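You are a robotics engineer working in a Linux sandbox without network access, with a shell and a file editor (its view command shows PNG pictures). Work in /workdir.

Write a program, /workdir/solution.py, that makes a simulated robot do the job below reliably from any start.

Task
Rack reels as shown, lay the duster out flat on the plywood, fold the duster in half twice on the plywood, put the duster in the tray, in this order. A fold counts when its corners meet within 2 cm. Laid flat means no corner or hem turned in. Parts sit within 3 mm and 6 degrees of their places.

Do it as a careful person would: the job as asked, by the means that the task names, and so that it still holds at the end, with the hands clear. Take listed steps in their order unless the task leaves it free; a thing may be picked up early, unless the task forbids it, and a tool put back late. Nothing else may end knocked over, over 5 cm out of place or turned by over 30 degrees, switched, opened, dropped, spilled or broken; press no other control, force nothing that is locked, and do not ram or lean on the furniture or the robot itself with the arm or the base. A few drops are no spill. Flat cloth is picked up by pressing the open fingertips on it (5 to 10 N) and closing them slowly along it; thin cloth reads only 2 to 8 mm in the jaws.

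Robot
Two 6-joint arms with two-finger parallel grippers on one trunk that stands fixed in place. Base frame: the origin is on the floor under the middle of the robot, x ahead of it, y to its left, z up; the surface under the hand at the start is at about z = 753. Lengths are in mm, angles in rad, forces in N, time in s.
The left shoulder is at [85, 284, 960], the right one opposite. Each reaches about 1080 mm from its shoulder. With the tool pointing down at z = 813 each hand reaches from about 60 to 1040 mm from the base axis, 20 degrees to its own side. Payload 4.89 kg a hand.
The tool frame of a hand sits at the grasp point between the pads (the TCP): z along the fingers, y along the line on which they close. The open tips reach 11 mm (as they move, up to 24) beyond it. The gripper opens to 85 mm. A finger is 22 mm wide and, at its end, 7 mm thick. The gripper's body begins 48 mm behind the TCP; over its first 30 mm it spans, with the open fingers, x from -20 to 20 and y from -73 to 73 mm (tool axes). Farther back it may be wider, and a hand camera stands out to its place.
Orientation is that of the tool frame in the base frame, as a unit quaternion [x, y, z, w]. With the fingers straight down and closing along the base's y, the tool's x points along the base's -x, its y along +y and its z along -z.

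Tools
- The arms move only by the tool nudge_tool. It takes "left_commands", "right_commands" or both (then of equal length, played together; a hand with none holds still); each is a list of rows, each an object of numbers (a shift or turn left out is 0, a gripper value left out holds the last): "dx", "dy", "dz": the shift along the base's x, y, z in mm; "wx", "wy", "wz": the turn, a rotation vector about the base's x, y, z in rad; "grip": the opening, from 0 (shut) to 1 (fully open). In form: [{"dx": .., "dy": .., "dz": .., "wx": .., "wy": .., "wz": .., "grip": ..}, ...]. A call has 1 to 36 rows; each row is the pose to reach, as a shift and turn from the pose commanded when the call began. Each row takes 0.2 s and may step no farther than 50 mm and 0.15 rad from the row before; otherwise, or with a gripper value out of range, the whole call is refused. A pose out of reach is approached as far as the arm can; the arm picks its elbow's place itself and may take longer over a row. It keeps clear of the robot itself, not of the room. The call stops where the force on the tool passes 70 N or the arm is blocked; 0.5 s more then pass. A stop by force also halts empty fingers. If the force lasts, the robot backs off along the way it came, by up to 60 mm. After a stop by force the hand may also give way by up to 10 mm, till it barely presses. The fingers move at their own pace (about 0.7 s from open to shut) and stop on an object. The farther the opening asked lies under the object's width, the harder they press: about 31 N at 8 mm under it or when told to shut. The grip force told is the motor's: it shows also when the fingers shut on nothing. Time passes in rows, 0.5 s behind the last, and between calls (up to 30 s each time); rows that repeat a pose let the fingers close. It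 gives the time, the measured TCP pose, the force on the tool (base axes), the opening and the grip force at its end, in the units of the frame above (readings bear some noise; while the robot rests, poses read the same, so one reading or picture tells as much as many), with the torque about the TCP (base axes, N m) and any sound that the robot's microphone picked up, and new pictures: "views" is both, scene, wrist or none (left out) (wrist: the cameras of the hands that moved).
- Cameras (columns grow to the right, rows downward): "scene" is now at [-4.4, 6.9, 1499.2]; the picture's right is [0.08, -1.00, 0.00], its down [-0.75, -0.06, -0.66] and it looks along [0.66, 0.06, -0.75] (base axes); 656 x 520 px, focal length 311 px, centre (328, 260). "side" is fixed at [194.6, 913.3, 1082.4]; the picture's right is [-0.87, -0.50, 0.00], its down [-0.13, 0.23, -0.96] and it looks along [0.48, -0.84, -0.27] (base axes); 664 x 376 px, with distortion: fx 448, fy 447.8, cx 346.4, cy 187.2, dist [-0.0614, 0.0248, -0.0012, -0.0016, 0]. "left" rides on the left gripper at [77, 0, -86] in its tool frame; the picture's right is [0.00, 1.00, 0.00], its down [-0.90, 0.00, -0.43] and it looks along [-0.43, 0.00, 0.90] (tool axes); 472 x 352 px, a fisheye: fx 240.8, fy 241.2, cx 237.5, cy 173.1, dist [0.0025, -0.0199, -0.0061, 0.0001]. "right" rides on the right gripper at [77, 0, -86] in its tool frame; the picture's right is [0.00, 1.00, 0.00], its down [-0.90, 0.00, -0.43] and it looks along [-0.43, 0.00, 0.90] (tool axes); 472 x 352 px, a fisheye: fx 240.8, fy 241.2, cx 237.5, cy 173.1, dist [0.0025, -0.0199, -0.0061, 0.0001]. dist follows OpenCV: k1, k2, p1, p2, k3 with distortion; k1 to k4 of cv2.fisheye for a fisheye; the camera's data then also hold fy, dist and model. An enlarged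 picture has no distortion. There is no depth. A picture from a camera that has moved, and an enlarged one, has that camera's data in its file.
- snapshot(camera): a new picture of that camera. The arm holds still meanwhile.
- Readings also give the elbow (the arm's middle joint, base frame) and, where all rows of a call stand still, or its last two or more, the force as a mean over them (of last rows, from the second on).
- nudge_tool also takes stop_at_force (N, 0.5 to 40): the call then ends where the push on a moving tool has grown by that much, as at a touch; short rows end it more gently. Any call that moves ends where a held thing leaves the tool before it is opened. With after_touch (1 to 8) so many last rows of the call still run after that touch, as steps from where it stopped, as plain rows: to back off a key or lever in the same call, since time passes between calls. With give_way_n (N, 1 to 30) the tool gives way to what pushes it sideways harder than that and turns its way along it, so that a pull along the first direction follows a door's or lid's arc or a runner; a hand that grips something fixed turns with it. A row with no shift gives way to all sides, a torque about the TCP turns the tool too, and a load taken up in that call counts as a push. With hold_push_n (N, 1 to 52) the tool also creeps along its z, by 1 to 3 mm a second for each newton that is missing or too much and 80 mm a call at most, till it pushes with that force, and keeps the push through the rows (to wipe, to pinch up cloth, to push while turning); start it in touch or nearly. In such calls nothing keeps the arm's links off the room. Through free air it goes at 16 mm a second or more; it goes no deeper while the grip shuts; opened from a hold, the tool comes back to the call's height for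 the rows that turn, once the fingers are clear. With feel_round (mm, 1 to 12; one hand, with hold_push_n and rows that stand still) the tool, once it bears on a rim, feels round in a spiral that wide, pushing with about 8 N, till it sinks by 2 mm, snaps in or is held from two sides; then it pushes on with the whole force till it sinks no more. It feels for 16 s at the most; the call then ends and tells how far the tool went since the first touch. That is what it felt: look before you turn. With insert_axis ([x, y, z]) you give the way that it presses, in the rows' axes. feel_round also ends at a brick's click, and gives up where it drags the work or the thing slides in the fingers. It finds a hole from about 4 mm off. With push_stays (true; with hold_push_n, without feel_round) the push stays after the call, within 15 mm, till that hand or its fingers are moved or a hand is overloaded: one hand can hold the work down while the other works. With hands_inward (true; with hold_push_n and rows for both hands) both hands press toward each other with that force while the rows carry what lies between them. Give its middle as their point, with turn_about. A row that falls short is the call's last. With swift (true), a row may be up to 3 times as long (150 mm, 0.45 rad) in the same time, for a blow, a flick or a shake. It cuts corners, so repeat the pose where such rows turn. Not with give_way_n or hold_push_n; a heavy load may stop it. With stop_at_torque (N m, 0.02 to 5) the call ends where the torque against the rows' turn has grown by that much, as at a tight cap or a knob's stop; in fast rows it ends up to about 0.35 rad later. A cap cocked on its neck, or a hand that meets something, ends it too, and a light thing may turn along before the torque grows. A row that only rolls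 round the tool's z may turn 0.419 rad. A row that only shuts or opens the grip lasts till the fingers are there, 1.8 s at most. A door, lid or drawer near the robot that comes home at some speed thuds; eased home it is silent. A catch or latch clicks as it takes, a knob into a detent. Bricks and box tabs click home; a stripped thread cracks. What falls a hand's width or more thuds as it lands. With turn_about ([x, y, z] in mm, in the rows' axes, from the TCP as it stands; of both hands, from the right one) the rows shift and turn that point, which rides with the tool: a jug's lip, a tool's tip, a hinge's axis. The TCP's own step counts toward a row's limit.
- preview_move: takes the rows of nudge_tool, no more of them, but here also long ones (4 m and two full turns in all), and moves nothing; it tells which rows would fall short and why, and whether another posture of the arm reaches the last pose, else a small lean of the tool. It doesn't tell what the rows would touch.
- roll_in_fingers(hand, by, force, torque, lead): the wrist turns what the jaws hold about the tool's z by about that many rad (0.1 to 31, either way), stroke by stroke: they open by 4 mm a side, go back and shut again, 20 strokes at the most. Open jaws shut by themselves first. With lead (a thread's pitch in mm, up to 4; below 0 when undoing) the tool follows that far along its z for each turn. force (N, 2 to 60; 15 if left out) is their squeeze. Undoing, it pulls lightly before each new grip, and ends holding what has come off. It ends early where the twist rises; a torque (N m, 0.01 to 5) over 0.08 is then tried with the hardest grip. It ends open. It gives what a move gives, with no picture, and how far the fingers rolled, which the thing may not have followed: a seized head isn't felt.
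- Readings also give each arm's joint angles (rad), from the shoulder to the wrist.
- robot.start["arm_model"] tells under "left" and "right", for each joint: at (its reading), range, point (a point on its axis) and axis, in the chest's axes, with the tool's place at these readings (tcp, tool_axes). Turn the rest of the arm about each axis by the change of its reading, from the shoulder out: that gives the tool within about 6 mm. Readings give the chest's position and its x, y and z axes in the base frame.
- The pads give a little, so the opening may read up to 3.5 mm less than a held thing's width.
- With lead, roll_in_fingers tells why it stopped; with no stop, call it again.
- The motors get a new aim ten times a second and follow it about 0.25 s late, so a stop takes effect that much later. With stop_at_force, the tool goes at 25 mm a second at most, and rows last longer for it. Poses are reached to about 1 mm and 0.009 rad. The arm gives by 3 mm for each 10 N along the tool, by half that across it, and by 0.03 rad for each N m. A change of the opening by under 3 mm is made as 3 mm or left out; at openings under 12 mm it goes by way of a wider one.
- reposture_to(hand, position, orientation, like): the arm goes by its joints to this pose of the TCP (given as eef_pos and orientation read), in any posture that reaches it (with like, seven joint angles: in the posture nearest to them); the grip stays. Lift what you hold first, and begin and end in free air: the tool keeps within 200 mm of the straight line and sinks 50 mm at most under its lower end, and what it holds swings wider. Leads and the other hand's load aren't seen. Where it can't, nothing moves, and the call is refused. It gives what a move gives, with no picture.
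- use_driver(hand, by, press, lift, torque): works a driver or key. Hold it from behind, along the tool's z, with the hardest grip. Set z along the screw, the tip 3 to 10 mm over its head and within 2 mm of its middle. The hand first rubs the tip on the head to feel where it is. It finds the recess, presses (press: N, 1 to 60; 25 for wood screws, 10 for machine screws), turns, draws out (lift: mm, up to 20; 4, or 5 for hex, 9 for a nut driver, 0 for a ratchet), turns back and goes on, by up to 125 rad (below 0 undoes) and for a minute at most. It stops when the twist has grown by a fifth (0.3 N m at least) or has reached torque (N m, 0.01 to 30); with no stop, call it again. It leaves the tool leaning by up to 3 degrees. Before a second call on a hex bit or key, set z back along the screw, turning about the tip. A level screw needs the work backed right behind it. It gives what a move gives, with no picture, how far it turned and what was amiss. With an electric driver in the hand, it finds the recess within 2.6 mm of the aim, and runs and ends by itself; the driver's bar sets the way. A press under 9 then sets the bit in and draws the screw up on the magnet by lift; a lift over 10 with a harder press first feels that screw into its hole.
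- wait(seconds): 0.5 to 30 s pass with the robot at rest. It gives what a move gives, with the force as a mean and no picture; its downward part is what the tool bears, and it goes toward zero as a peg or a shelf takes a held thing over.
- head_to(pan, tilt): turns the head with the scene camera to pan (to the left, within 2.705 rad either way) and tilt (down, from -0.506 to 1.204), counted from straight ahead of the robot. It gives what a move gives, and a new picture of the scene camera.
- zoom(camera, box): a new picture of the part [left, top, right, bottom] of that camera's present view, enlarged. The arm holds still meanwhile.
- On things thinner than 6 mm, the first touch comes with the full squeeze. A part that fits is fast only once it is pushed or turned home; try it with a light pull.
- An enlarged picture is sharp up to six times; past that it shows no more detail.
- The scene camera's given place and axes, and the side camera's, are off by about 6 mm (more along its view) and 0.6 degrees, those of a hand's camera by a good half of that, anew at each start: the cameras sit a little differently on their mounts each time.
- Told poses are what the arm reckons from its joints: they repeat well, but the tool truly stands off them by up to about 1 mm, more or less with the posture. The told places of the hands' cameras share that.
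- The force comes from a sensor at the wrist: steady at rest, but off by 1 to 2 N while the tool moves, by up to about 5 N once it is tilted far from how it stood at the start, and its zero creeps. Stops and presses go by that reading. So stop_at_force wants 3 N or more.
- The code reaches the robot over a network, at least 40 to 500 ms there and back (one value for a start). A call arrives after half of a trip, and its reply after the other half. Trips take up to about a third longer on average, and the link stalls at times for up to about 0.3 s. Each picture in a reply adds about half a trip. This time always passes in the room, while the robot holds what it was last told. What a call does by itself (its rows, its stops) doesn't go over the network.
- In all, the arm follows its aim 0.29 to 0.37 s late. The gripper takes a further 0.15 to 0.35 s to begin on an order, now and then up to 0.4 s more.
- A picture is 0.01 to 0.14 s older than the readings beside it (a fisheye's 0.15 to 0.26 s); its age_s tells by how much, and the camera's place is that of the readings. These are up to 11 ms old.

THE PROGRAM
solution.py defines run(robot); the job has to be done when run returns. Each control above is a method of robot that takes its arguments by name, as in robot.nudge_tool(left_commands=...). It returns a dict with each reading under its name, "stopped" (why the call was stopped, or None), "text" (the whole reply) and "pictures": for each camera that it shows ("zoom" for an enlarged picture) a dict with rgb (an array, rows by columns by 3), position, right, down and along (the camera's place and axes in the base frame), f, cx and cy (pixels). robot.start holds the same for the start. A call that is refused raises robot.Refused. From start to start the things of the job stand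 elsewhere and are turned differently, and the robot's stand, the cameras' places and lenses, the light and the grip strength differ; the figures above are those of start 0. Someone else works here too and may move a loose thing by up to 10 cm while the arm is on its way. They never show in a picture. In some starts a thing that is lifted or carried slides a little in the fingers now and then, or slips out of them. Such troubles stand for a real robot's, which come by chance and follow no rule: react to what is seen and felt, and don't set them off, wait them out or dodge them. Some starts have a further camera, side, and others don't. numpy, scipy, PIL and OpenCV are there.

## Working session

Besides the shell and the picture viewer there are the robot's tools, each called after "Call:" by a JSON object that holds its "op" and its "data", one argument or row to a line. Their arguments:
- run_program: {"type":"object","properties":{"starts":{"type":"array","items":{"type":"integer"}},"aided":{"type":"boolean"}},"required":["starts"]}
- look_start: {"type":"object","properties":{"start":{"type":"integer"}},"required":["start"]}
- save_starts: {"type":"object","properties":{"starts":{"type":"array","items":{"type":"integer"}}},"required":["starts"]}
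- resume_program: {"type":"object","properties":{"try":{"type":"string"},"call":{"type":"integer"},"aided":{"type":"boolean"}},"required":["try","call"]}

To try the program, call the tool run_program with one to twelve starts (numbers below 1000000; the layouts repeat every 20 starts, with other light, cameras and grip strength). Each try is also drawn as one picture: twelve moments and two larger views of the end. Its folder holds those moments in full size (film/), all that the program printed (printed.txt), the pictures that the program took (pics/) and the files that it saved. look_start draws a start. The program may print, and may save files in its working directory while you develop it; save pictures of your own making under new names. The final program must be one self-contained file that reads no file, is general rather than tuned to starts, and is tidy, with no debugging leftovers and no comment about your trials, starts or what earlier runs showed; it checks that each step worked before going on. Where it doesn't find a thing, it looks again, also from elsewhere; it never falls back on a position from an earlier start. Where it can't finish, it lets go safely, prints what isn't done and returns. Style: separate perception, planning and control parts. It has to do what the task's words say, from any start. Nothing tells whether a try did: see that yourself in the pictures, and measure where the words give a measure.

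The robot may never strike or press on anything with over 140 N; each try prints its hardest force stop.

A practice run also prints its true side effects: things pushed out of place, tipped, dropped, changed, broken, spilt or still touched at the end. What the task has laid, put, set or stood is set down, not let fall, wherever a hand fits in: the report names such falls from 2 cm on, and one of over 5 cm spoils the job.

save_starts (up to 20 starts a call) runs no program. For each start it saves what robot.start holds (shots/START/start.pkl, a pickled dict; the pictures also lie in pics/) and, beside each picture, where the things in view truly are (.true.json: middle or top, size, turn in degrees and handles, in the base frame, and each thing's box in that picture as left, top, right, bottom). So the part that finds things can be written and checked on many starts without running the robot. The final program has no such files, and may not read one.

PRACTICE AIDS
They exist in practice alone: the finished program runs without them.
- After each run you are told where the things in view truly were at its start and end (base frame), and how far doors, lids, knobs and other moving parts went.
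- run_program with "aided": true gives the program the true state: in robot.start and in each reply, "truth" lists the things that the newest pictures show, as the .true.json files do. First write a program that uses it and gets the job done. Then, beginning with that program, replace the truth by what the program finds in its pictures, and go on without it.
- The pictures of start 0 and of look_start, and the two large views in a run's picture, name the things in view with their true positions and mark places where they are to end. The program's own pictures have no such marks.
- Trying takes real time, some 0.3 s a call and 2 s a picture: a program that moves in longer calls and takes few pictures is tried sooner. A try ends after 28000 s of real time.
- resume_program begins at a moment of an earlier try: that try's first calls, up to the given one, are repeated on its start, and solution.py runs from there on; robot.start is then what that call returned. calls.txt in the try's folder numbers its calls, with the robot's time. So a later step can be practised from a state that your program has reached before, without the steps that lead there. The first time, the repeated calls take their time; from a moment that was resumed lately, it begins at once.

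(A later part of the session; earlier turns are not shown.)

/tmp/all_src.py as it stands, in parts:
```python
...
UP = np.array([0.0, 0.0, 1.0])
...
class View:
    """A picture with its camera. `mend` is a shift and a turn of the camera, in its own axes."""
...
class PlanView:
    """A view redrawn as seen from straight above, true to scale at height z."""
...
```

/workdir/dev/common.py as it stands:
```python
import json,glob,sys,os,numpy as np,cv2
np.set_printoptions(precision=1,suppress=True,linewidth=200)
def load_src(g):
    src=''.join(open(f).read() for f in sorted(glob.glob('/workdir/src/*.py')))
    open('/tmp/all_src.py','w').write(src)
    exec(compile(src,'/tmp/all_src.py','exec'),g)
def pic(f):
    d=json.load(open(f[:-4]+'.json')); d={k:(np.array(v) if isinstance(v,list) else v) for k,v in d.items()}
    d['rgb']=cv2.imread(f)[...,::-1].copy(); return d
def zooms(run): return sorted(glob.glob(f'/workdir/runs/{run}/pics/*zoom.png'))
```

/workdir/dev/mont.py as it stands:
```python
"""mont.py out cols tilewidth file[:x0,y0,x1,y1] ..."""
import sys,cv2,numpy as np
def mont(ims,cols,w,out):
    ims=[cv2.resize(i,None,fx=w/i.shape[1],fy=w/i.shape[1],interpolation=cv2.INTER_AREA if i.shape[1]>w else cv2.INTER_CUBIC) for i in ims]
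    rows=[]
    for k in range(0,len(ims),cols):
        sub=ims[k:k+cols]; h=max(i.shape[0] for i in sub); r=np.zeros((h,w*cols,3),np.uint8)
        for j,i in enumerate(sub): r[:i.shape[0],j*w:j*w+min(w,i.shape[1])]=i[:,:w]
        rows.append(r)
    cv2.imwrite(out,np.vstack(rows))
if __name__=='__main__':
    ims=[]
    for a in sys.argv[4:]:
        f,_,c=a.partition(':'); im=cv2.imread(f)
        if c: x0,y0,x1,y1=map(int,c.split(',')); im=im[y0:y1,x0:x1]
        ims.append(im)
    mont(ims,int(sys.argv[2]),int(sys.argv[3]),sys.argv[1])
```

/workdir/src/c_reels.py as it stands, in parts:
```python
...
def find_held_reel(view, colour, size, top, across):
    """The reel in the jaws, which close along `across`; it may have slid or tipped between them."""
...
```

```bash
cd /workdir && cat dev/e8.py; ls runs/014_start0/pics | grep png; cat runs/014_start0/printed.txt | head -60
```

```text
def run(robot):
    b=Bot(robot); rk=b.truth['reel rack']; ax=np.array([np.cos(np.radians(rk['yaw'])),np.sin(np.radians(rk['yaw'])),0])
    peg=np.array(rk['centre'])-76*ax
    def z(box): 
        pic=robot.zoom(camera='left',box=box)['pictures']['zoom']; return pic
    for name,zs,d in(('large red',0,54),('medium red',1,44),('small red',2,34)):
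        c=np.array(b.truth[name+' reel']['centre']); R=down(np.pi/2)
        zt=774-13+ext(d)
        b.move(left=[(P(c,900),R,d+16),(P(c,830),R,None)]); b.shot('left')
        b.move(left=[(P(c,zt),R,None)],step=20); b.move(left=[(None,None,d-8)]); b.say('grip')
        b.move(left=[(P(c,890),R,None)]); z([177,140,297,290])
        b.move(left=[(P(peg,890),R,None),(P(peg,zt+95),R,None)]); b.shot('left'); z([177,140,297,290]); b.say('above')
        b.move(left=[(P(peg,zt+24*zs),R,None)],step=10,opts=dict(stop_at_force=5)); b.say('down'); b.shot('side',P(peg,810),80); print(b.truth[name+' reel'])
        b.move(left=[(None,None,d+14)]); b.move(left=[(P(peg,900),R,None)],views='wrist'); print(b.truth[name+' reel'], b.truth['reel rack'])
    b.shot('left')
000_left.png
000_right.png
000_scene.png
000_side.png
002_left.png
007_zoom.png
009_left.png
010_zoom.png
013_zoom.png
015_left.png
017_left.png
022_zoom.png
024_left.png
025_zoom.png
028_zoom.png
030_left.png
033_left.png
037_zoom.png
040_left.png
041_zoom.png
043_zoom.png
045_left.png
047_left.png
[7.2] grip: stop=None | l [679.6 369.2 780.7] F[-0.5 -0.2  0.5] gap 52.5 gf 18.3 | r [559.7 -31.4 996.4] F[ 0.4 -0.1  0.2] gap 85.1 gf 0.1
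[10.2] above: stop=None | l [808.5 316.1 876.3] F[-0.3  0.2 -1.5] gap 52.5 gf 17.7 | r [559.8 -31.6 996.4] F[0.4 0.  0. ] gap 85.1 gf 0.1
[14.7] down: stop=stopped in row 10 (left hand): the force on the tool changed by as much as was asked; the commanded pose now lies on the row's line, as far along as the tool got | l [807.4 316.2 792.3] F[-0.3  0.3  0.6] gap 52.5 gf 18.0 | r [559.7 -31.4 996.4] F[0.7 0.1 0.1] gap 85.1 gf 0.0
{'name': 'large red reel', 'centre': [807.0, 316.0, 774.0], 'size': [54.0, 54.0, 24.0], 'yaw': -77.0, 'tilt': 0, 'foot_top_z': [762.0, 786.0]}
{'name': 'large red reel', 'centre': [807.0, 316.0, 771.0], 'size': [54.0, 54.0, 24.0], 'yaw': -76.0, 'tilt': 0, 'foot_top_z': [759.0, 783.0]} {'name': 'reel rack', 'centre': [814.0, 392.0, 795.0], 'size': [230.0, 70.0, 90.0], 'yaw': 85.0, 'tilt': 0, 'foot_top_z': [750.0, 840.0]}
[22.1] grip: stop=None | l [599.  299.2 783. ] F[-0.5  0.5  0.5] gap 43.3 gf 23.8 | r [559.7 -31.4 996.4] F[ 0.4 -0.5 -0.1] gap 85.1 gf 0.1
[25.4] above: stop=None | l [807.9 316.  877.2] F[-0.8  0.7 -1.4] gap 43.3 gf 24.3 | r [559.8 -31.5 996.4] F[ 0.5 -0.7  0.3] gap 85.1 gf 0.1
[29.1] down: stop=stopped in row 8 (left hand): the force on the tool changed by as much as was asked; the commanded pose now lies on the row's line, as far along as the tool got | l [807.3 315.5 816. ] F[-0.3 -0.2  0.7] gap 43.3 gf 23.9 | r [559.7 -31.3 996.4] F[1.  0.1 0.3] gap 85.1 gf 0.0
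{'name': 'medium red reel', 'centre': [807.0, 316.0, 795.0], 'size': [44.0, 44.0, 24.0], 'yaw': -102.0, 'tilt': 0, 'foot_top_z': [783.0, 807.0]}
{'name': 'medium red reel', 'centre': [807.0, 316.0, 795.0], 'size': [44.0, 44.0, 24.0], 'yaw': -102.0, 'tilt': 0, 'foot_top_z': [783.0, 807.0]} {'name': 'reel rack', 'centre': [814.0, 392.0, 795.0], 'size': [230.0, 70.0, 90.0], 'yaw': 85.0, 'tilt': 0, 'foot_top_z': [750.0, 840.0]}
[38.2] grip: stop=None | l [507.7 516.8 784.2] F[-0.3  0.1  0. ] gap 33.3 gf 24.0 | r [559.7 -31.4 996.4] F[ 0.6 -0.5 -0.3] gap 85.1 gf 0.0
[42.3] above: stop=None | l [807.8 316.5 878.9] F[-0.1  0.7 -0.2] gap 33.3 gf 24.4 | r [559.7 -31.4 996.5] F[ 0.5 -0.4  0.8] gap 85.1 gf 0.0
[45.0] down: stop=stopped in row 5 (left hand): the force on the tool changed by as much as was asked; the commanded pose now lies on the row's line, as far along as the tool got | l [807.7 316.7 841.4] F[-0.3  0.4  1.2] gap 33.3 gf 24.1 | r [559.7 -31.5 996.5] F[ 0.1 -0.4  0.2] gap 85.1 gf 0.1
{'name': 'small red reel', 'centre': [807.0, 316.0, 819.0], 'size': [34.0, 34.0, 24.0], 'yaw': 79.0, 'tilt': 0, 'foot_top_z': [807.0, 831.0]}
{'name': 'small red reel', 'centre': [807.0, 316.0, 819.0], 'size': [34.0, 34.0, 24.0], 'yaw': 79.0, 'tilt': 0, 'foot_top_z': [807.0, 831.0]} {'name': 'reel rack', 'centre': [814.0, 392.0, 795.0], 'size': [230.0, 70.0, 90.0], 'yaw': 85.0, 'tilt': 0, 'foot_top_z': [750.0, 840.0]}
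```

```bash
cd /workdir/dev && cat > t1.py <<'EOF'
from common import *
import time
load_src(globals())
for n,size,d in (('007',0,54),('010',0,54),('022',1,44),('025',1,44),('037',2,34),('041',2,34)):
    p=pic(f'/workdir/runs/014_start0/pics/{n}_zoom.png'); v=View(p)
    # tool: yaw 90 => tool x = -y base
    tcp=p['position']+np.array([0,77,-86]); ext=24-57+np.sqrt(57**2-(d/2-6.3)**2)
    top=tcp+UP*(13-ext); t0=time.time()
    r=find_held_reel(v,0,size,top,np.array([1.,0,0]))
    print(n,r and (r.top-top,r.normal.round(3).tolist(),r.rim.share,np.degrees(r.spokes)),time.time()-t0)
EOF
python3 t1.py; cd ..; python3 dev/mont.py dev/o.png 4 472 runs/014_start0/pics/{007_zoom,010_zoom,025_zoom,041_zoom,009_left,024_left,013_zoom,028_zoom}.png runs/014_start0/pics/000_side.png:150,0,500,300  runs/014_start0/pics/000_scene.png:50,150,350,400
```

```text
007 (array([ 0.9, -2.9,  3.6]), [0.0, -0.017, 1.0], np.float64(0.8888888888888888), np.float32(11.03317)) 0.08463525772094727
010 (array([ 0.5, -3.3,  2.8]), [0.0, -0.015, 1.0], np.float64(0.8611111111111112), np.float32(9.672378)) 0.08285760879516602
022 (array([ 0.3, -2.5,  2. ]), [0.0, -0.014, 1.0], np.float64(0.8055555555555556), np.float32(-13.138507)) 0.07862353324890137
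025 (array([ 0.7, -2.1,  1.9]), [0.0, -0.026, 1.0], np.float64(0.8055555555555556), np.float32(-12.6289)) 0.07947492599487305
037 (array([ 0.2, -3.9,  2.8]), [0.0, -0.049, 0.999], np.float64(0.8055555555555556), np.float32(-10.015251)) 0.08718585968017578
041 (array([ 0.4, -3.4,  1.9]), [0.0, -0.062, 0.998], np.float64(0.8472222222222222), np.float32(-11.417369)) 0.0884256362915039
```

View /workdir/dev/o.png

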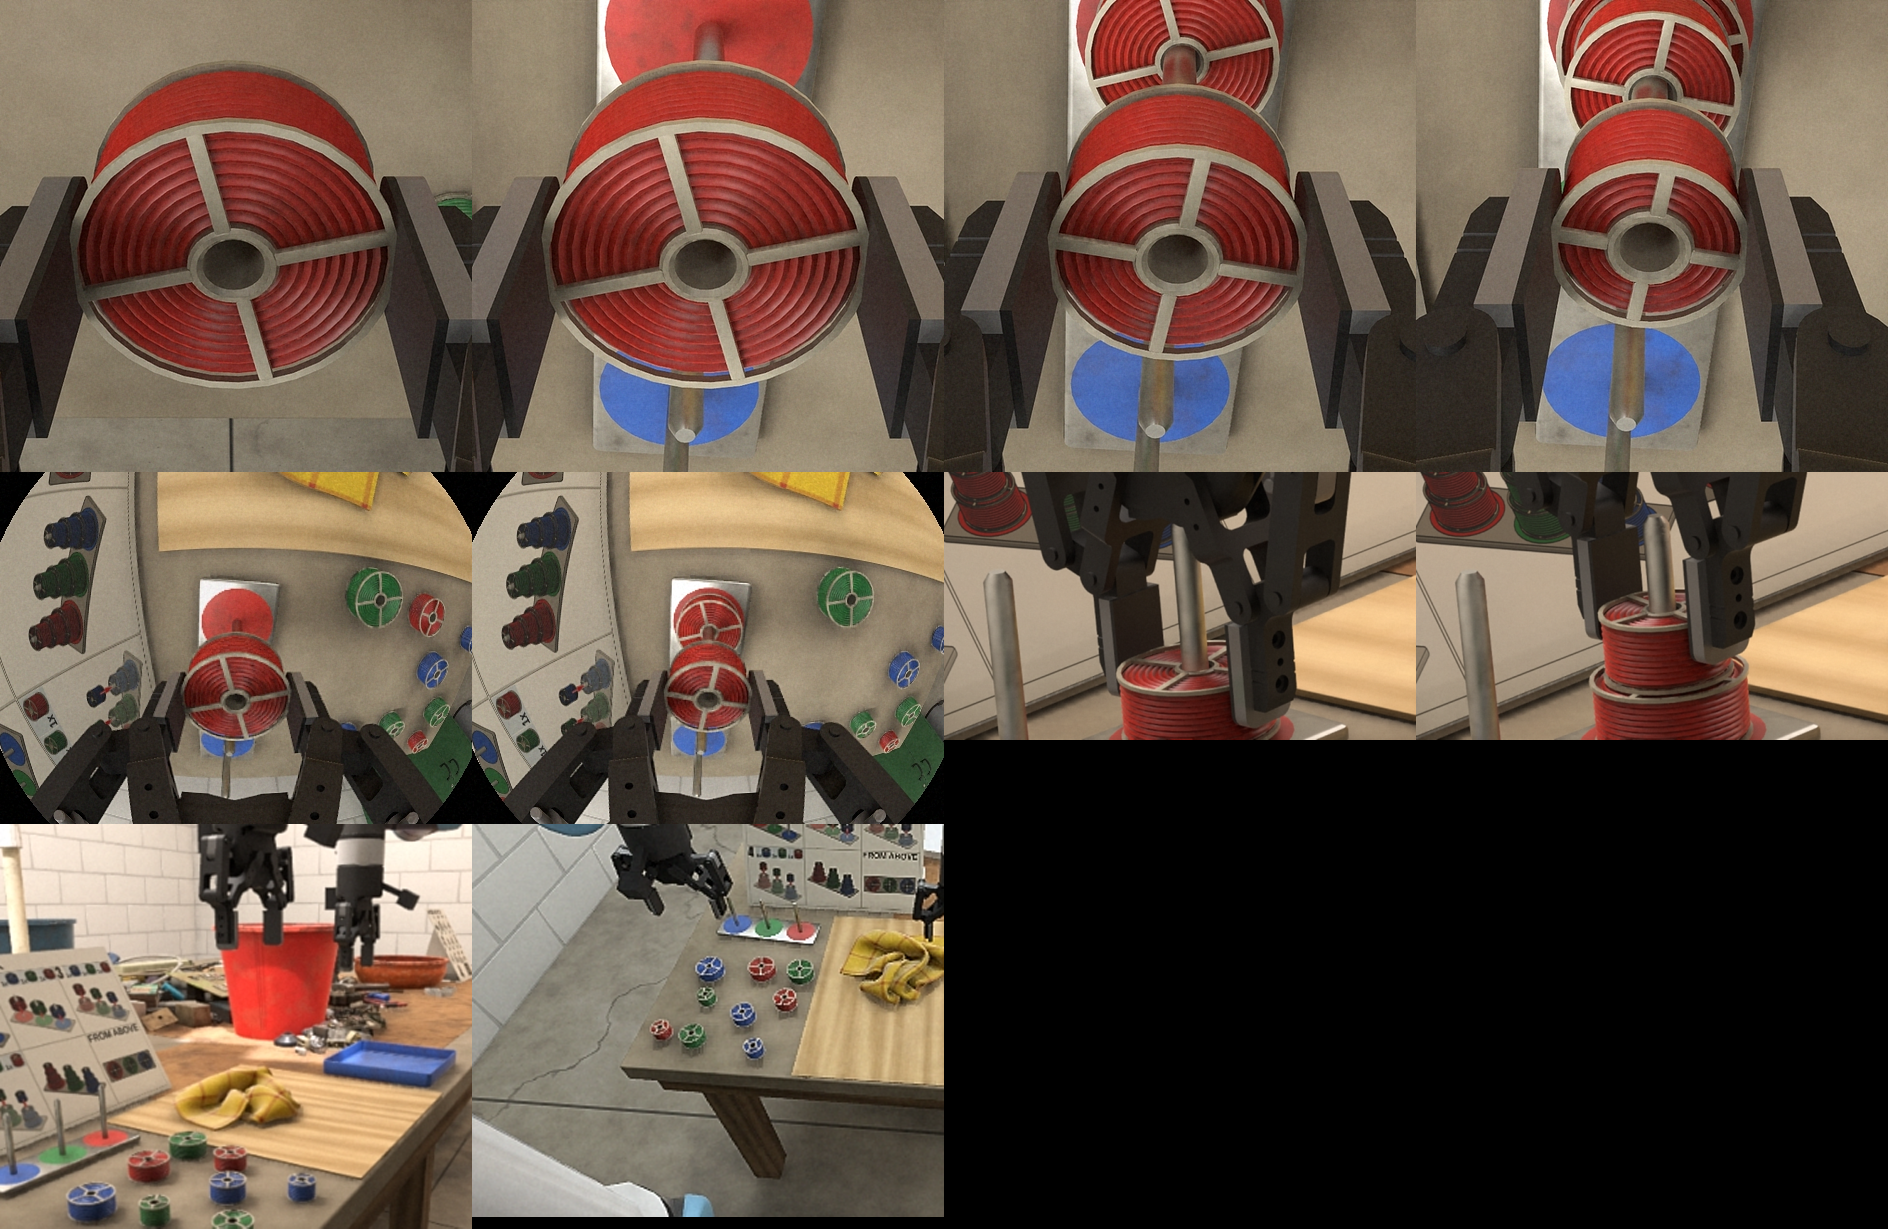

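```bash
cd /workdir/dev && cat > t1.py <<'EOF'
from common import *
import pickle
load_src(globals())
for s in range(20):
    S=pickle.load(open(f'/workdir/shots/{s}/start.pkl','rb'))
    T={}
    for f in glob.glob(f'/workdir/shots/{s}/**/*.true.json',recursive=True):
        d=json.load(open(f)); d=d if isinstance(d,list) else d.get('things',d)
        for t in d: T[t['name']+('_top' if 'top' in t else '')]=t
    R=np.array([t['centre'] for k,t in T.items() if k.endswith(' reel')])
    print(s,np.array(S['left_eef_pos']),np.array(S['right_eef_pos']),np.round(S['left_orientation'],2).tolist(),R.min(0)[:2],R.max(0)[:2],T['reel rack']['centre'][:2],T['plywood_top']['top'][:2],T.get('tray',{}).get('centre'),list(S['pictures']))
print(S['arm_model']['left']); print(S.keys()); print({k:v for k,v in S['pictures']['left'].items() if k!='rgb'})
from mont import mont
ims=[]
for n,size,d in (('007',0,54),('022',1,44),('037',2,34)):
    p=pic(f'/workdir/runs/014_start0/pics/{n}_zoom.png'); v=View(p)
    tcp=p['position']+np.array([0,77,-86]); ext=24-57+np.sqrt(57**2-(d/2-6.3)**2)
    top=tcp+UP*(13-ext)
    r=find_held_reel(v,0,size,top,np.array([1.,0,0]))
    pv=PlanView(v,r.top,30,r.top[2],0.1); im=pv.rgb.astype(np.uint8)[...,::-1].copy()
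    for k in range(0,300,10): cv2.line(im,(300+k,295 if k%50 else 285),(300+k,300),(0,255,255),1);cv2.line(im,(300-k,295 if k%50 else 285),(300-k,300),(0,255,255),1)
    ims.append(im)
mont(ims,3,601,'o.png')
EOF
python3 t1.py
```

```text
0 [ 522.4  368.2 1054.6] [559.7 -31.4 996.4] [-0.0, 1.0, 0.0, 0.0] [480. 286.] [680. 516.] [814.0, 392.0] [655.0, 40.0] [578.0, -302.0, 765.0] ['scene', 'right', 'left', 'side']
1 [ 540.   431.9 1118.3] [ 582.8 -136.8 1055.4] [0.0, 1.0, 0.0, 0.0] [462. 290.] [711. 528.] [817.0, 403.0] [655.0, 40.0] [566.0, -339.0, 765.0] ['scene', 'right', 'left', 'side']
2 [ 474.7  450.8 1018.9] [ 560.9  -14.9 1038.7] [-0.0, 1.0, 0.0, 0.0] [529. 321.] [729. 566.] [839.0, 442.0] [705.0, 90.0] [628.0, -252.0, 765.0] ['scene', 'right', 'left', 'side']
3 [ 484.8  345.3 1046.9] [ 560.3  -29.  1017.1] [0.0, 1.0, 0.0, 0.0] [476. 336.] [694. 564.] [793.0, 406.0] [655.0, 40.0] [569.0, -343.0, 765.0] ['scene', 'right', 'left', 'side']
4 [ 541.1  508.1 1044.2] [ 559.8  -23.7 1083.3] [0.0, 1.0, 0.0, 0.0] [491. 350.] [855. 594.] [755.0, 445.0] [655.0, 90.0] [566.0, -268.0, 765.0] ['scene', 'right', 'left', 'side']
5 [ 447.9  465.5 1048.9] [ 557.2  -60.7 1101. ] [0.0, 1.0, 0.0, 0.0] [433. 314.] [641. 535.] [753.0, 402.0] [605.0, 40.0] [522.0, -309.0, 765.0] ['scene', 'right', 'left', 'side']
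6 [ 587.9  284.7 1029.1] [ 614.5 -294.  1092.5] [-0.0, 1.0, -0.0, 0.0] [445. 127.] [724. 390.] [810.0, 194.0] [655.0, -110.0] [578.0, -452.0, 765.0] ['scene', 'right', 'left', 'side']
7 [ 683.4  414.1 1036.4] [ 553.1  -91.6 1047.9] [0.0, 1.0, 0.0, -0.0] [472. 167.] [841. 439.] [743.0, 297.0] [655.0, -60.0] [563.0, -404.0, 765.0] ['scene', 'right', 'left', 'side']
8 [ 562.8  443.5 1061.7] [ 550.4 -107.4 1089.3] [-0.0, 1.0, 0.0, 0.0] [353. 249.] [568. 451.] [699.0, 345.0] [555.0, -10.0] [471.0, -384.0, 765.0] ['scene', 'right', 'left', 'side']
9 [ 519.4  298.4 1021. ] [ 550.9 -102.2 1047.7] [0.0, 1.0, 0.0, 0.0] [474. 210.] [666. 441.] [771.0, 270.0] [655.0, -60.0] [578.0, -402.0, 765.0] ['scene', 'right', 'left', 'side']
10 [ 437.2  435.9 1106.2] [ 473.7  -21.8 1123.4] [0.0, 1.0, 0.0, 0.0] [506. 325.] [730. 596.] [863.0, 461.0] [705.0, 90.0] None ['scene', 'right', 'left', 'side']
11 [ 670.6  442.  1042.1] [ 641.7 -210.4 1084.4] [0.0, 1.0, 0.0, 0.0] [523. 204.] [719. 442.] [840.0, 302.0] [705.0, -60.0] [628.0, -402.0, 765.0] ['scene', 'right', 'left', 'side']
12 [ 565.7  278.9 1048.1] [ 621.2 -209.4 1022.7] [0.0, 1.0, 0.0, 0.0] [363. 152.] [742. 376.] [643.0, 253.0] [555.0, -110.0] [478.0, -452.0, 765.0] ['scene', 'right', 'left', 'side']
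13 [ 505.1  381.5 1046.4] [ 554.1  -85.4 1045.7] [0.0, 1.0, 0.0, 0.0] [531. 322.] [884. 585.] [804.0, 438.0] [705.0, 90.0] [624.0, -263.0, 765.0] ['scene', 'right', 'left', 'side']
14 [ 472.7  497.3 1084.5] [ 560.1   -9.2 1002.4] [0.0, 1.0, 0.0, 0.0] [483. 357.] [717. 604.] [826.0, 459.0] [655.0, 90.0] [567.0, -266.0, 765.0] ['scene', 'right', 'left', 'side']
15 [ 622.2  491.6 1033.9] [ 551.9  -96.3 1084.7] [-0.0, 1.0, 0.0, -0.0] [517. 257.] [763. 484.] [863.0, 323.0] [705.0, -10.0] [611.0, -356.0, 765.0] ['scene', 'right', 'left', 'side']
16 [ 565.7  293.4 1109.9] [ 527.2 -189.7 1074.3] [0.0, 1.0, 0.0, 0.0] [427. 144.] [797. 387.] [694.0, 244.0] [605.0, -110.0] [528.0, -452.0, 765.0] ['scene', 'right', 'left', 'side']
17 [ 650.4  427.1 1096.3] [ 593.  -173.2 1033.2] [0.0, 1.0, 0.0, 0.0] [508. 168.] [720. 420.] [837.0, 322.0] [705.0, -60.0] [616.0, -411.0, 765.0] ['scene', 'right', 'left', 'side']
18 [ 657.7  408.3 1096.6] [ 630.2 -241.3 1084.9] [0.0, 1.0, 0.0, 0.0] [429. 208.] [684. 414.] [784.0, 310.0] [605.0, -60.0] [528.0, -402.0, 765.0] ['scene', 'right', 'left', 'side']
19 [ 504.2  338.  1083.6] [ 548.7 -114.5 1027.8] [0.0, 1.0, 0.0, -0.0] [458. 275.] [841. 546.] [755.0, 395.0] [655.0, 40.0] [561.0, -308.0, 765.0] ['scene', 'right', 'left', 'side']
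{'at': [-0.11798, -0.13247, 0.0, 1.84499, 1.71077, 1.57324, -0.11711], 'range': [[-2.96706, 2.96706], [-1.65806, 1.95477], [0.0, 0.0], [0.03491, 2.86234], [-1.15192, 4.76475], [-2.96706, 2.96706], [-3.05433, 3.05433]], 'point': [[60.0, 420.0, 0.0], [76.2, 283.0, 0.0], [76.2, 283.0, 0.0], [5.1, 406.4, 421.3], [390.5, 452.1, 365.9], [405.4, 326.0, 365.9], [504.5, 338.0, 265.7]], 'axis': [[0.0, 0.0, -1.0], [-0.1177, 0.993, 0.0], [0.0, 0.0, 0.0], [-0.1177, 0.993, 0.0], [0.1177, -0.993, 0.0], [0.993, 0.1177, -0.0017], [0.002, -0.0023, 1.0]], 'slides': [False, False, False, False, False, False, False], 'tcp': [504.3, 338.3, 123.7], 'tool_axes': [[-1.0, -0.0008, 0.002], [-0.0008, 1.0, 0.0023], [-0.002, 0.0023, -1.0]]}
dict_keys(['stopped', 'text', 'time', 'left_eef_pos', 'left_orientation', 'left_force', 'left_moment', 'left_finger_gap', 'left_grip_force', 'left_joint angles', 'left_elbow', 'right_eef_pos', 'right_orientation', 'right_force', 'right_moment', 'right_finger_gap', 'right_grip_force', 'right_joint angles', 'right_elbow', 'chest position', 'chest axes', 'head pan, tilt', 'pictures', 'arm_model'])
{'position': array([ 426.5,  338.4, 1169.3]), 'right': array([0., 1., 0.]), 'down': array([ 0.9, -0. ,  0.4]), 'along': array([ 0.4,  0. , -0.9]), 'f': 240.8, 'cx': 237.5, 'cy': 173.1, 'fy': 241.2, 'dist': array([ 0., -0., -0.,  0.]), 'model': 'fisheye', 'age_s': 0.169}
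```

View /workdir/dev/o.png

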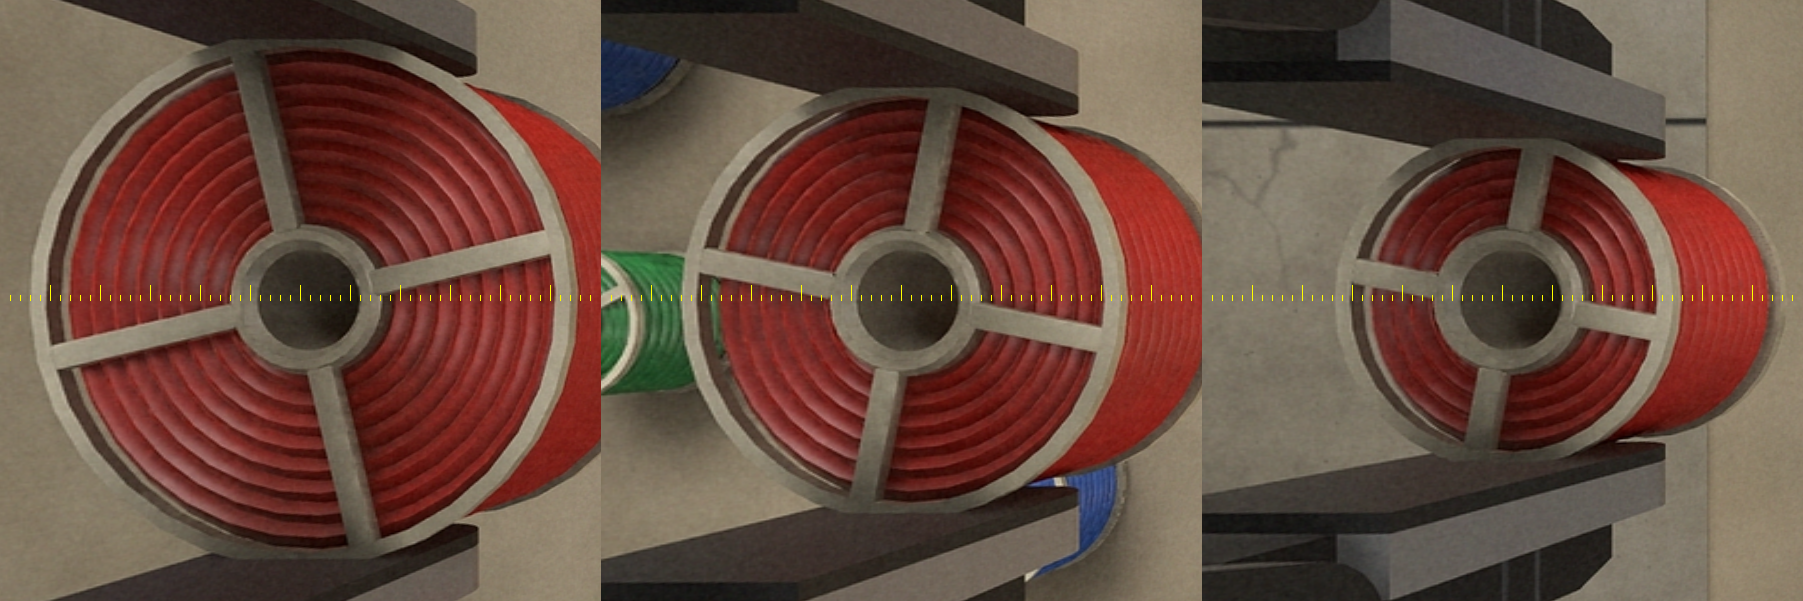

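```bash
cd /workdir && python3 dev/mont.py dev/o.png 2 800 runs/015_start4/pics/002_zoom.png runs/015_start15/pics/002_zoom.png
```

```text
(no output)
```

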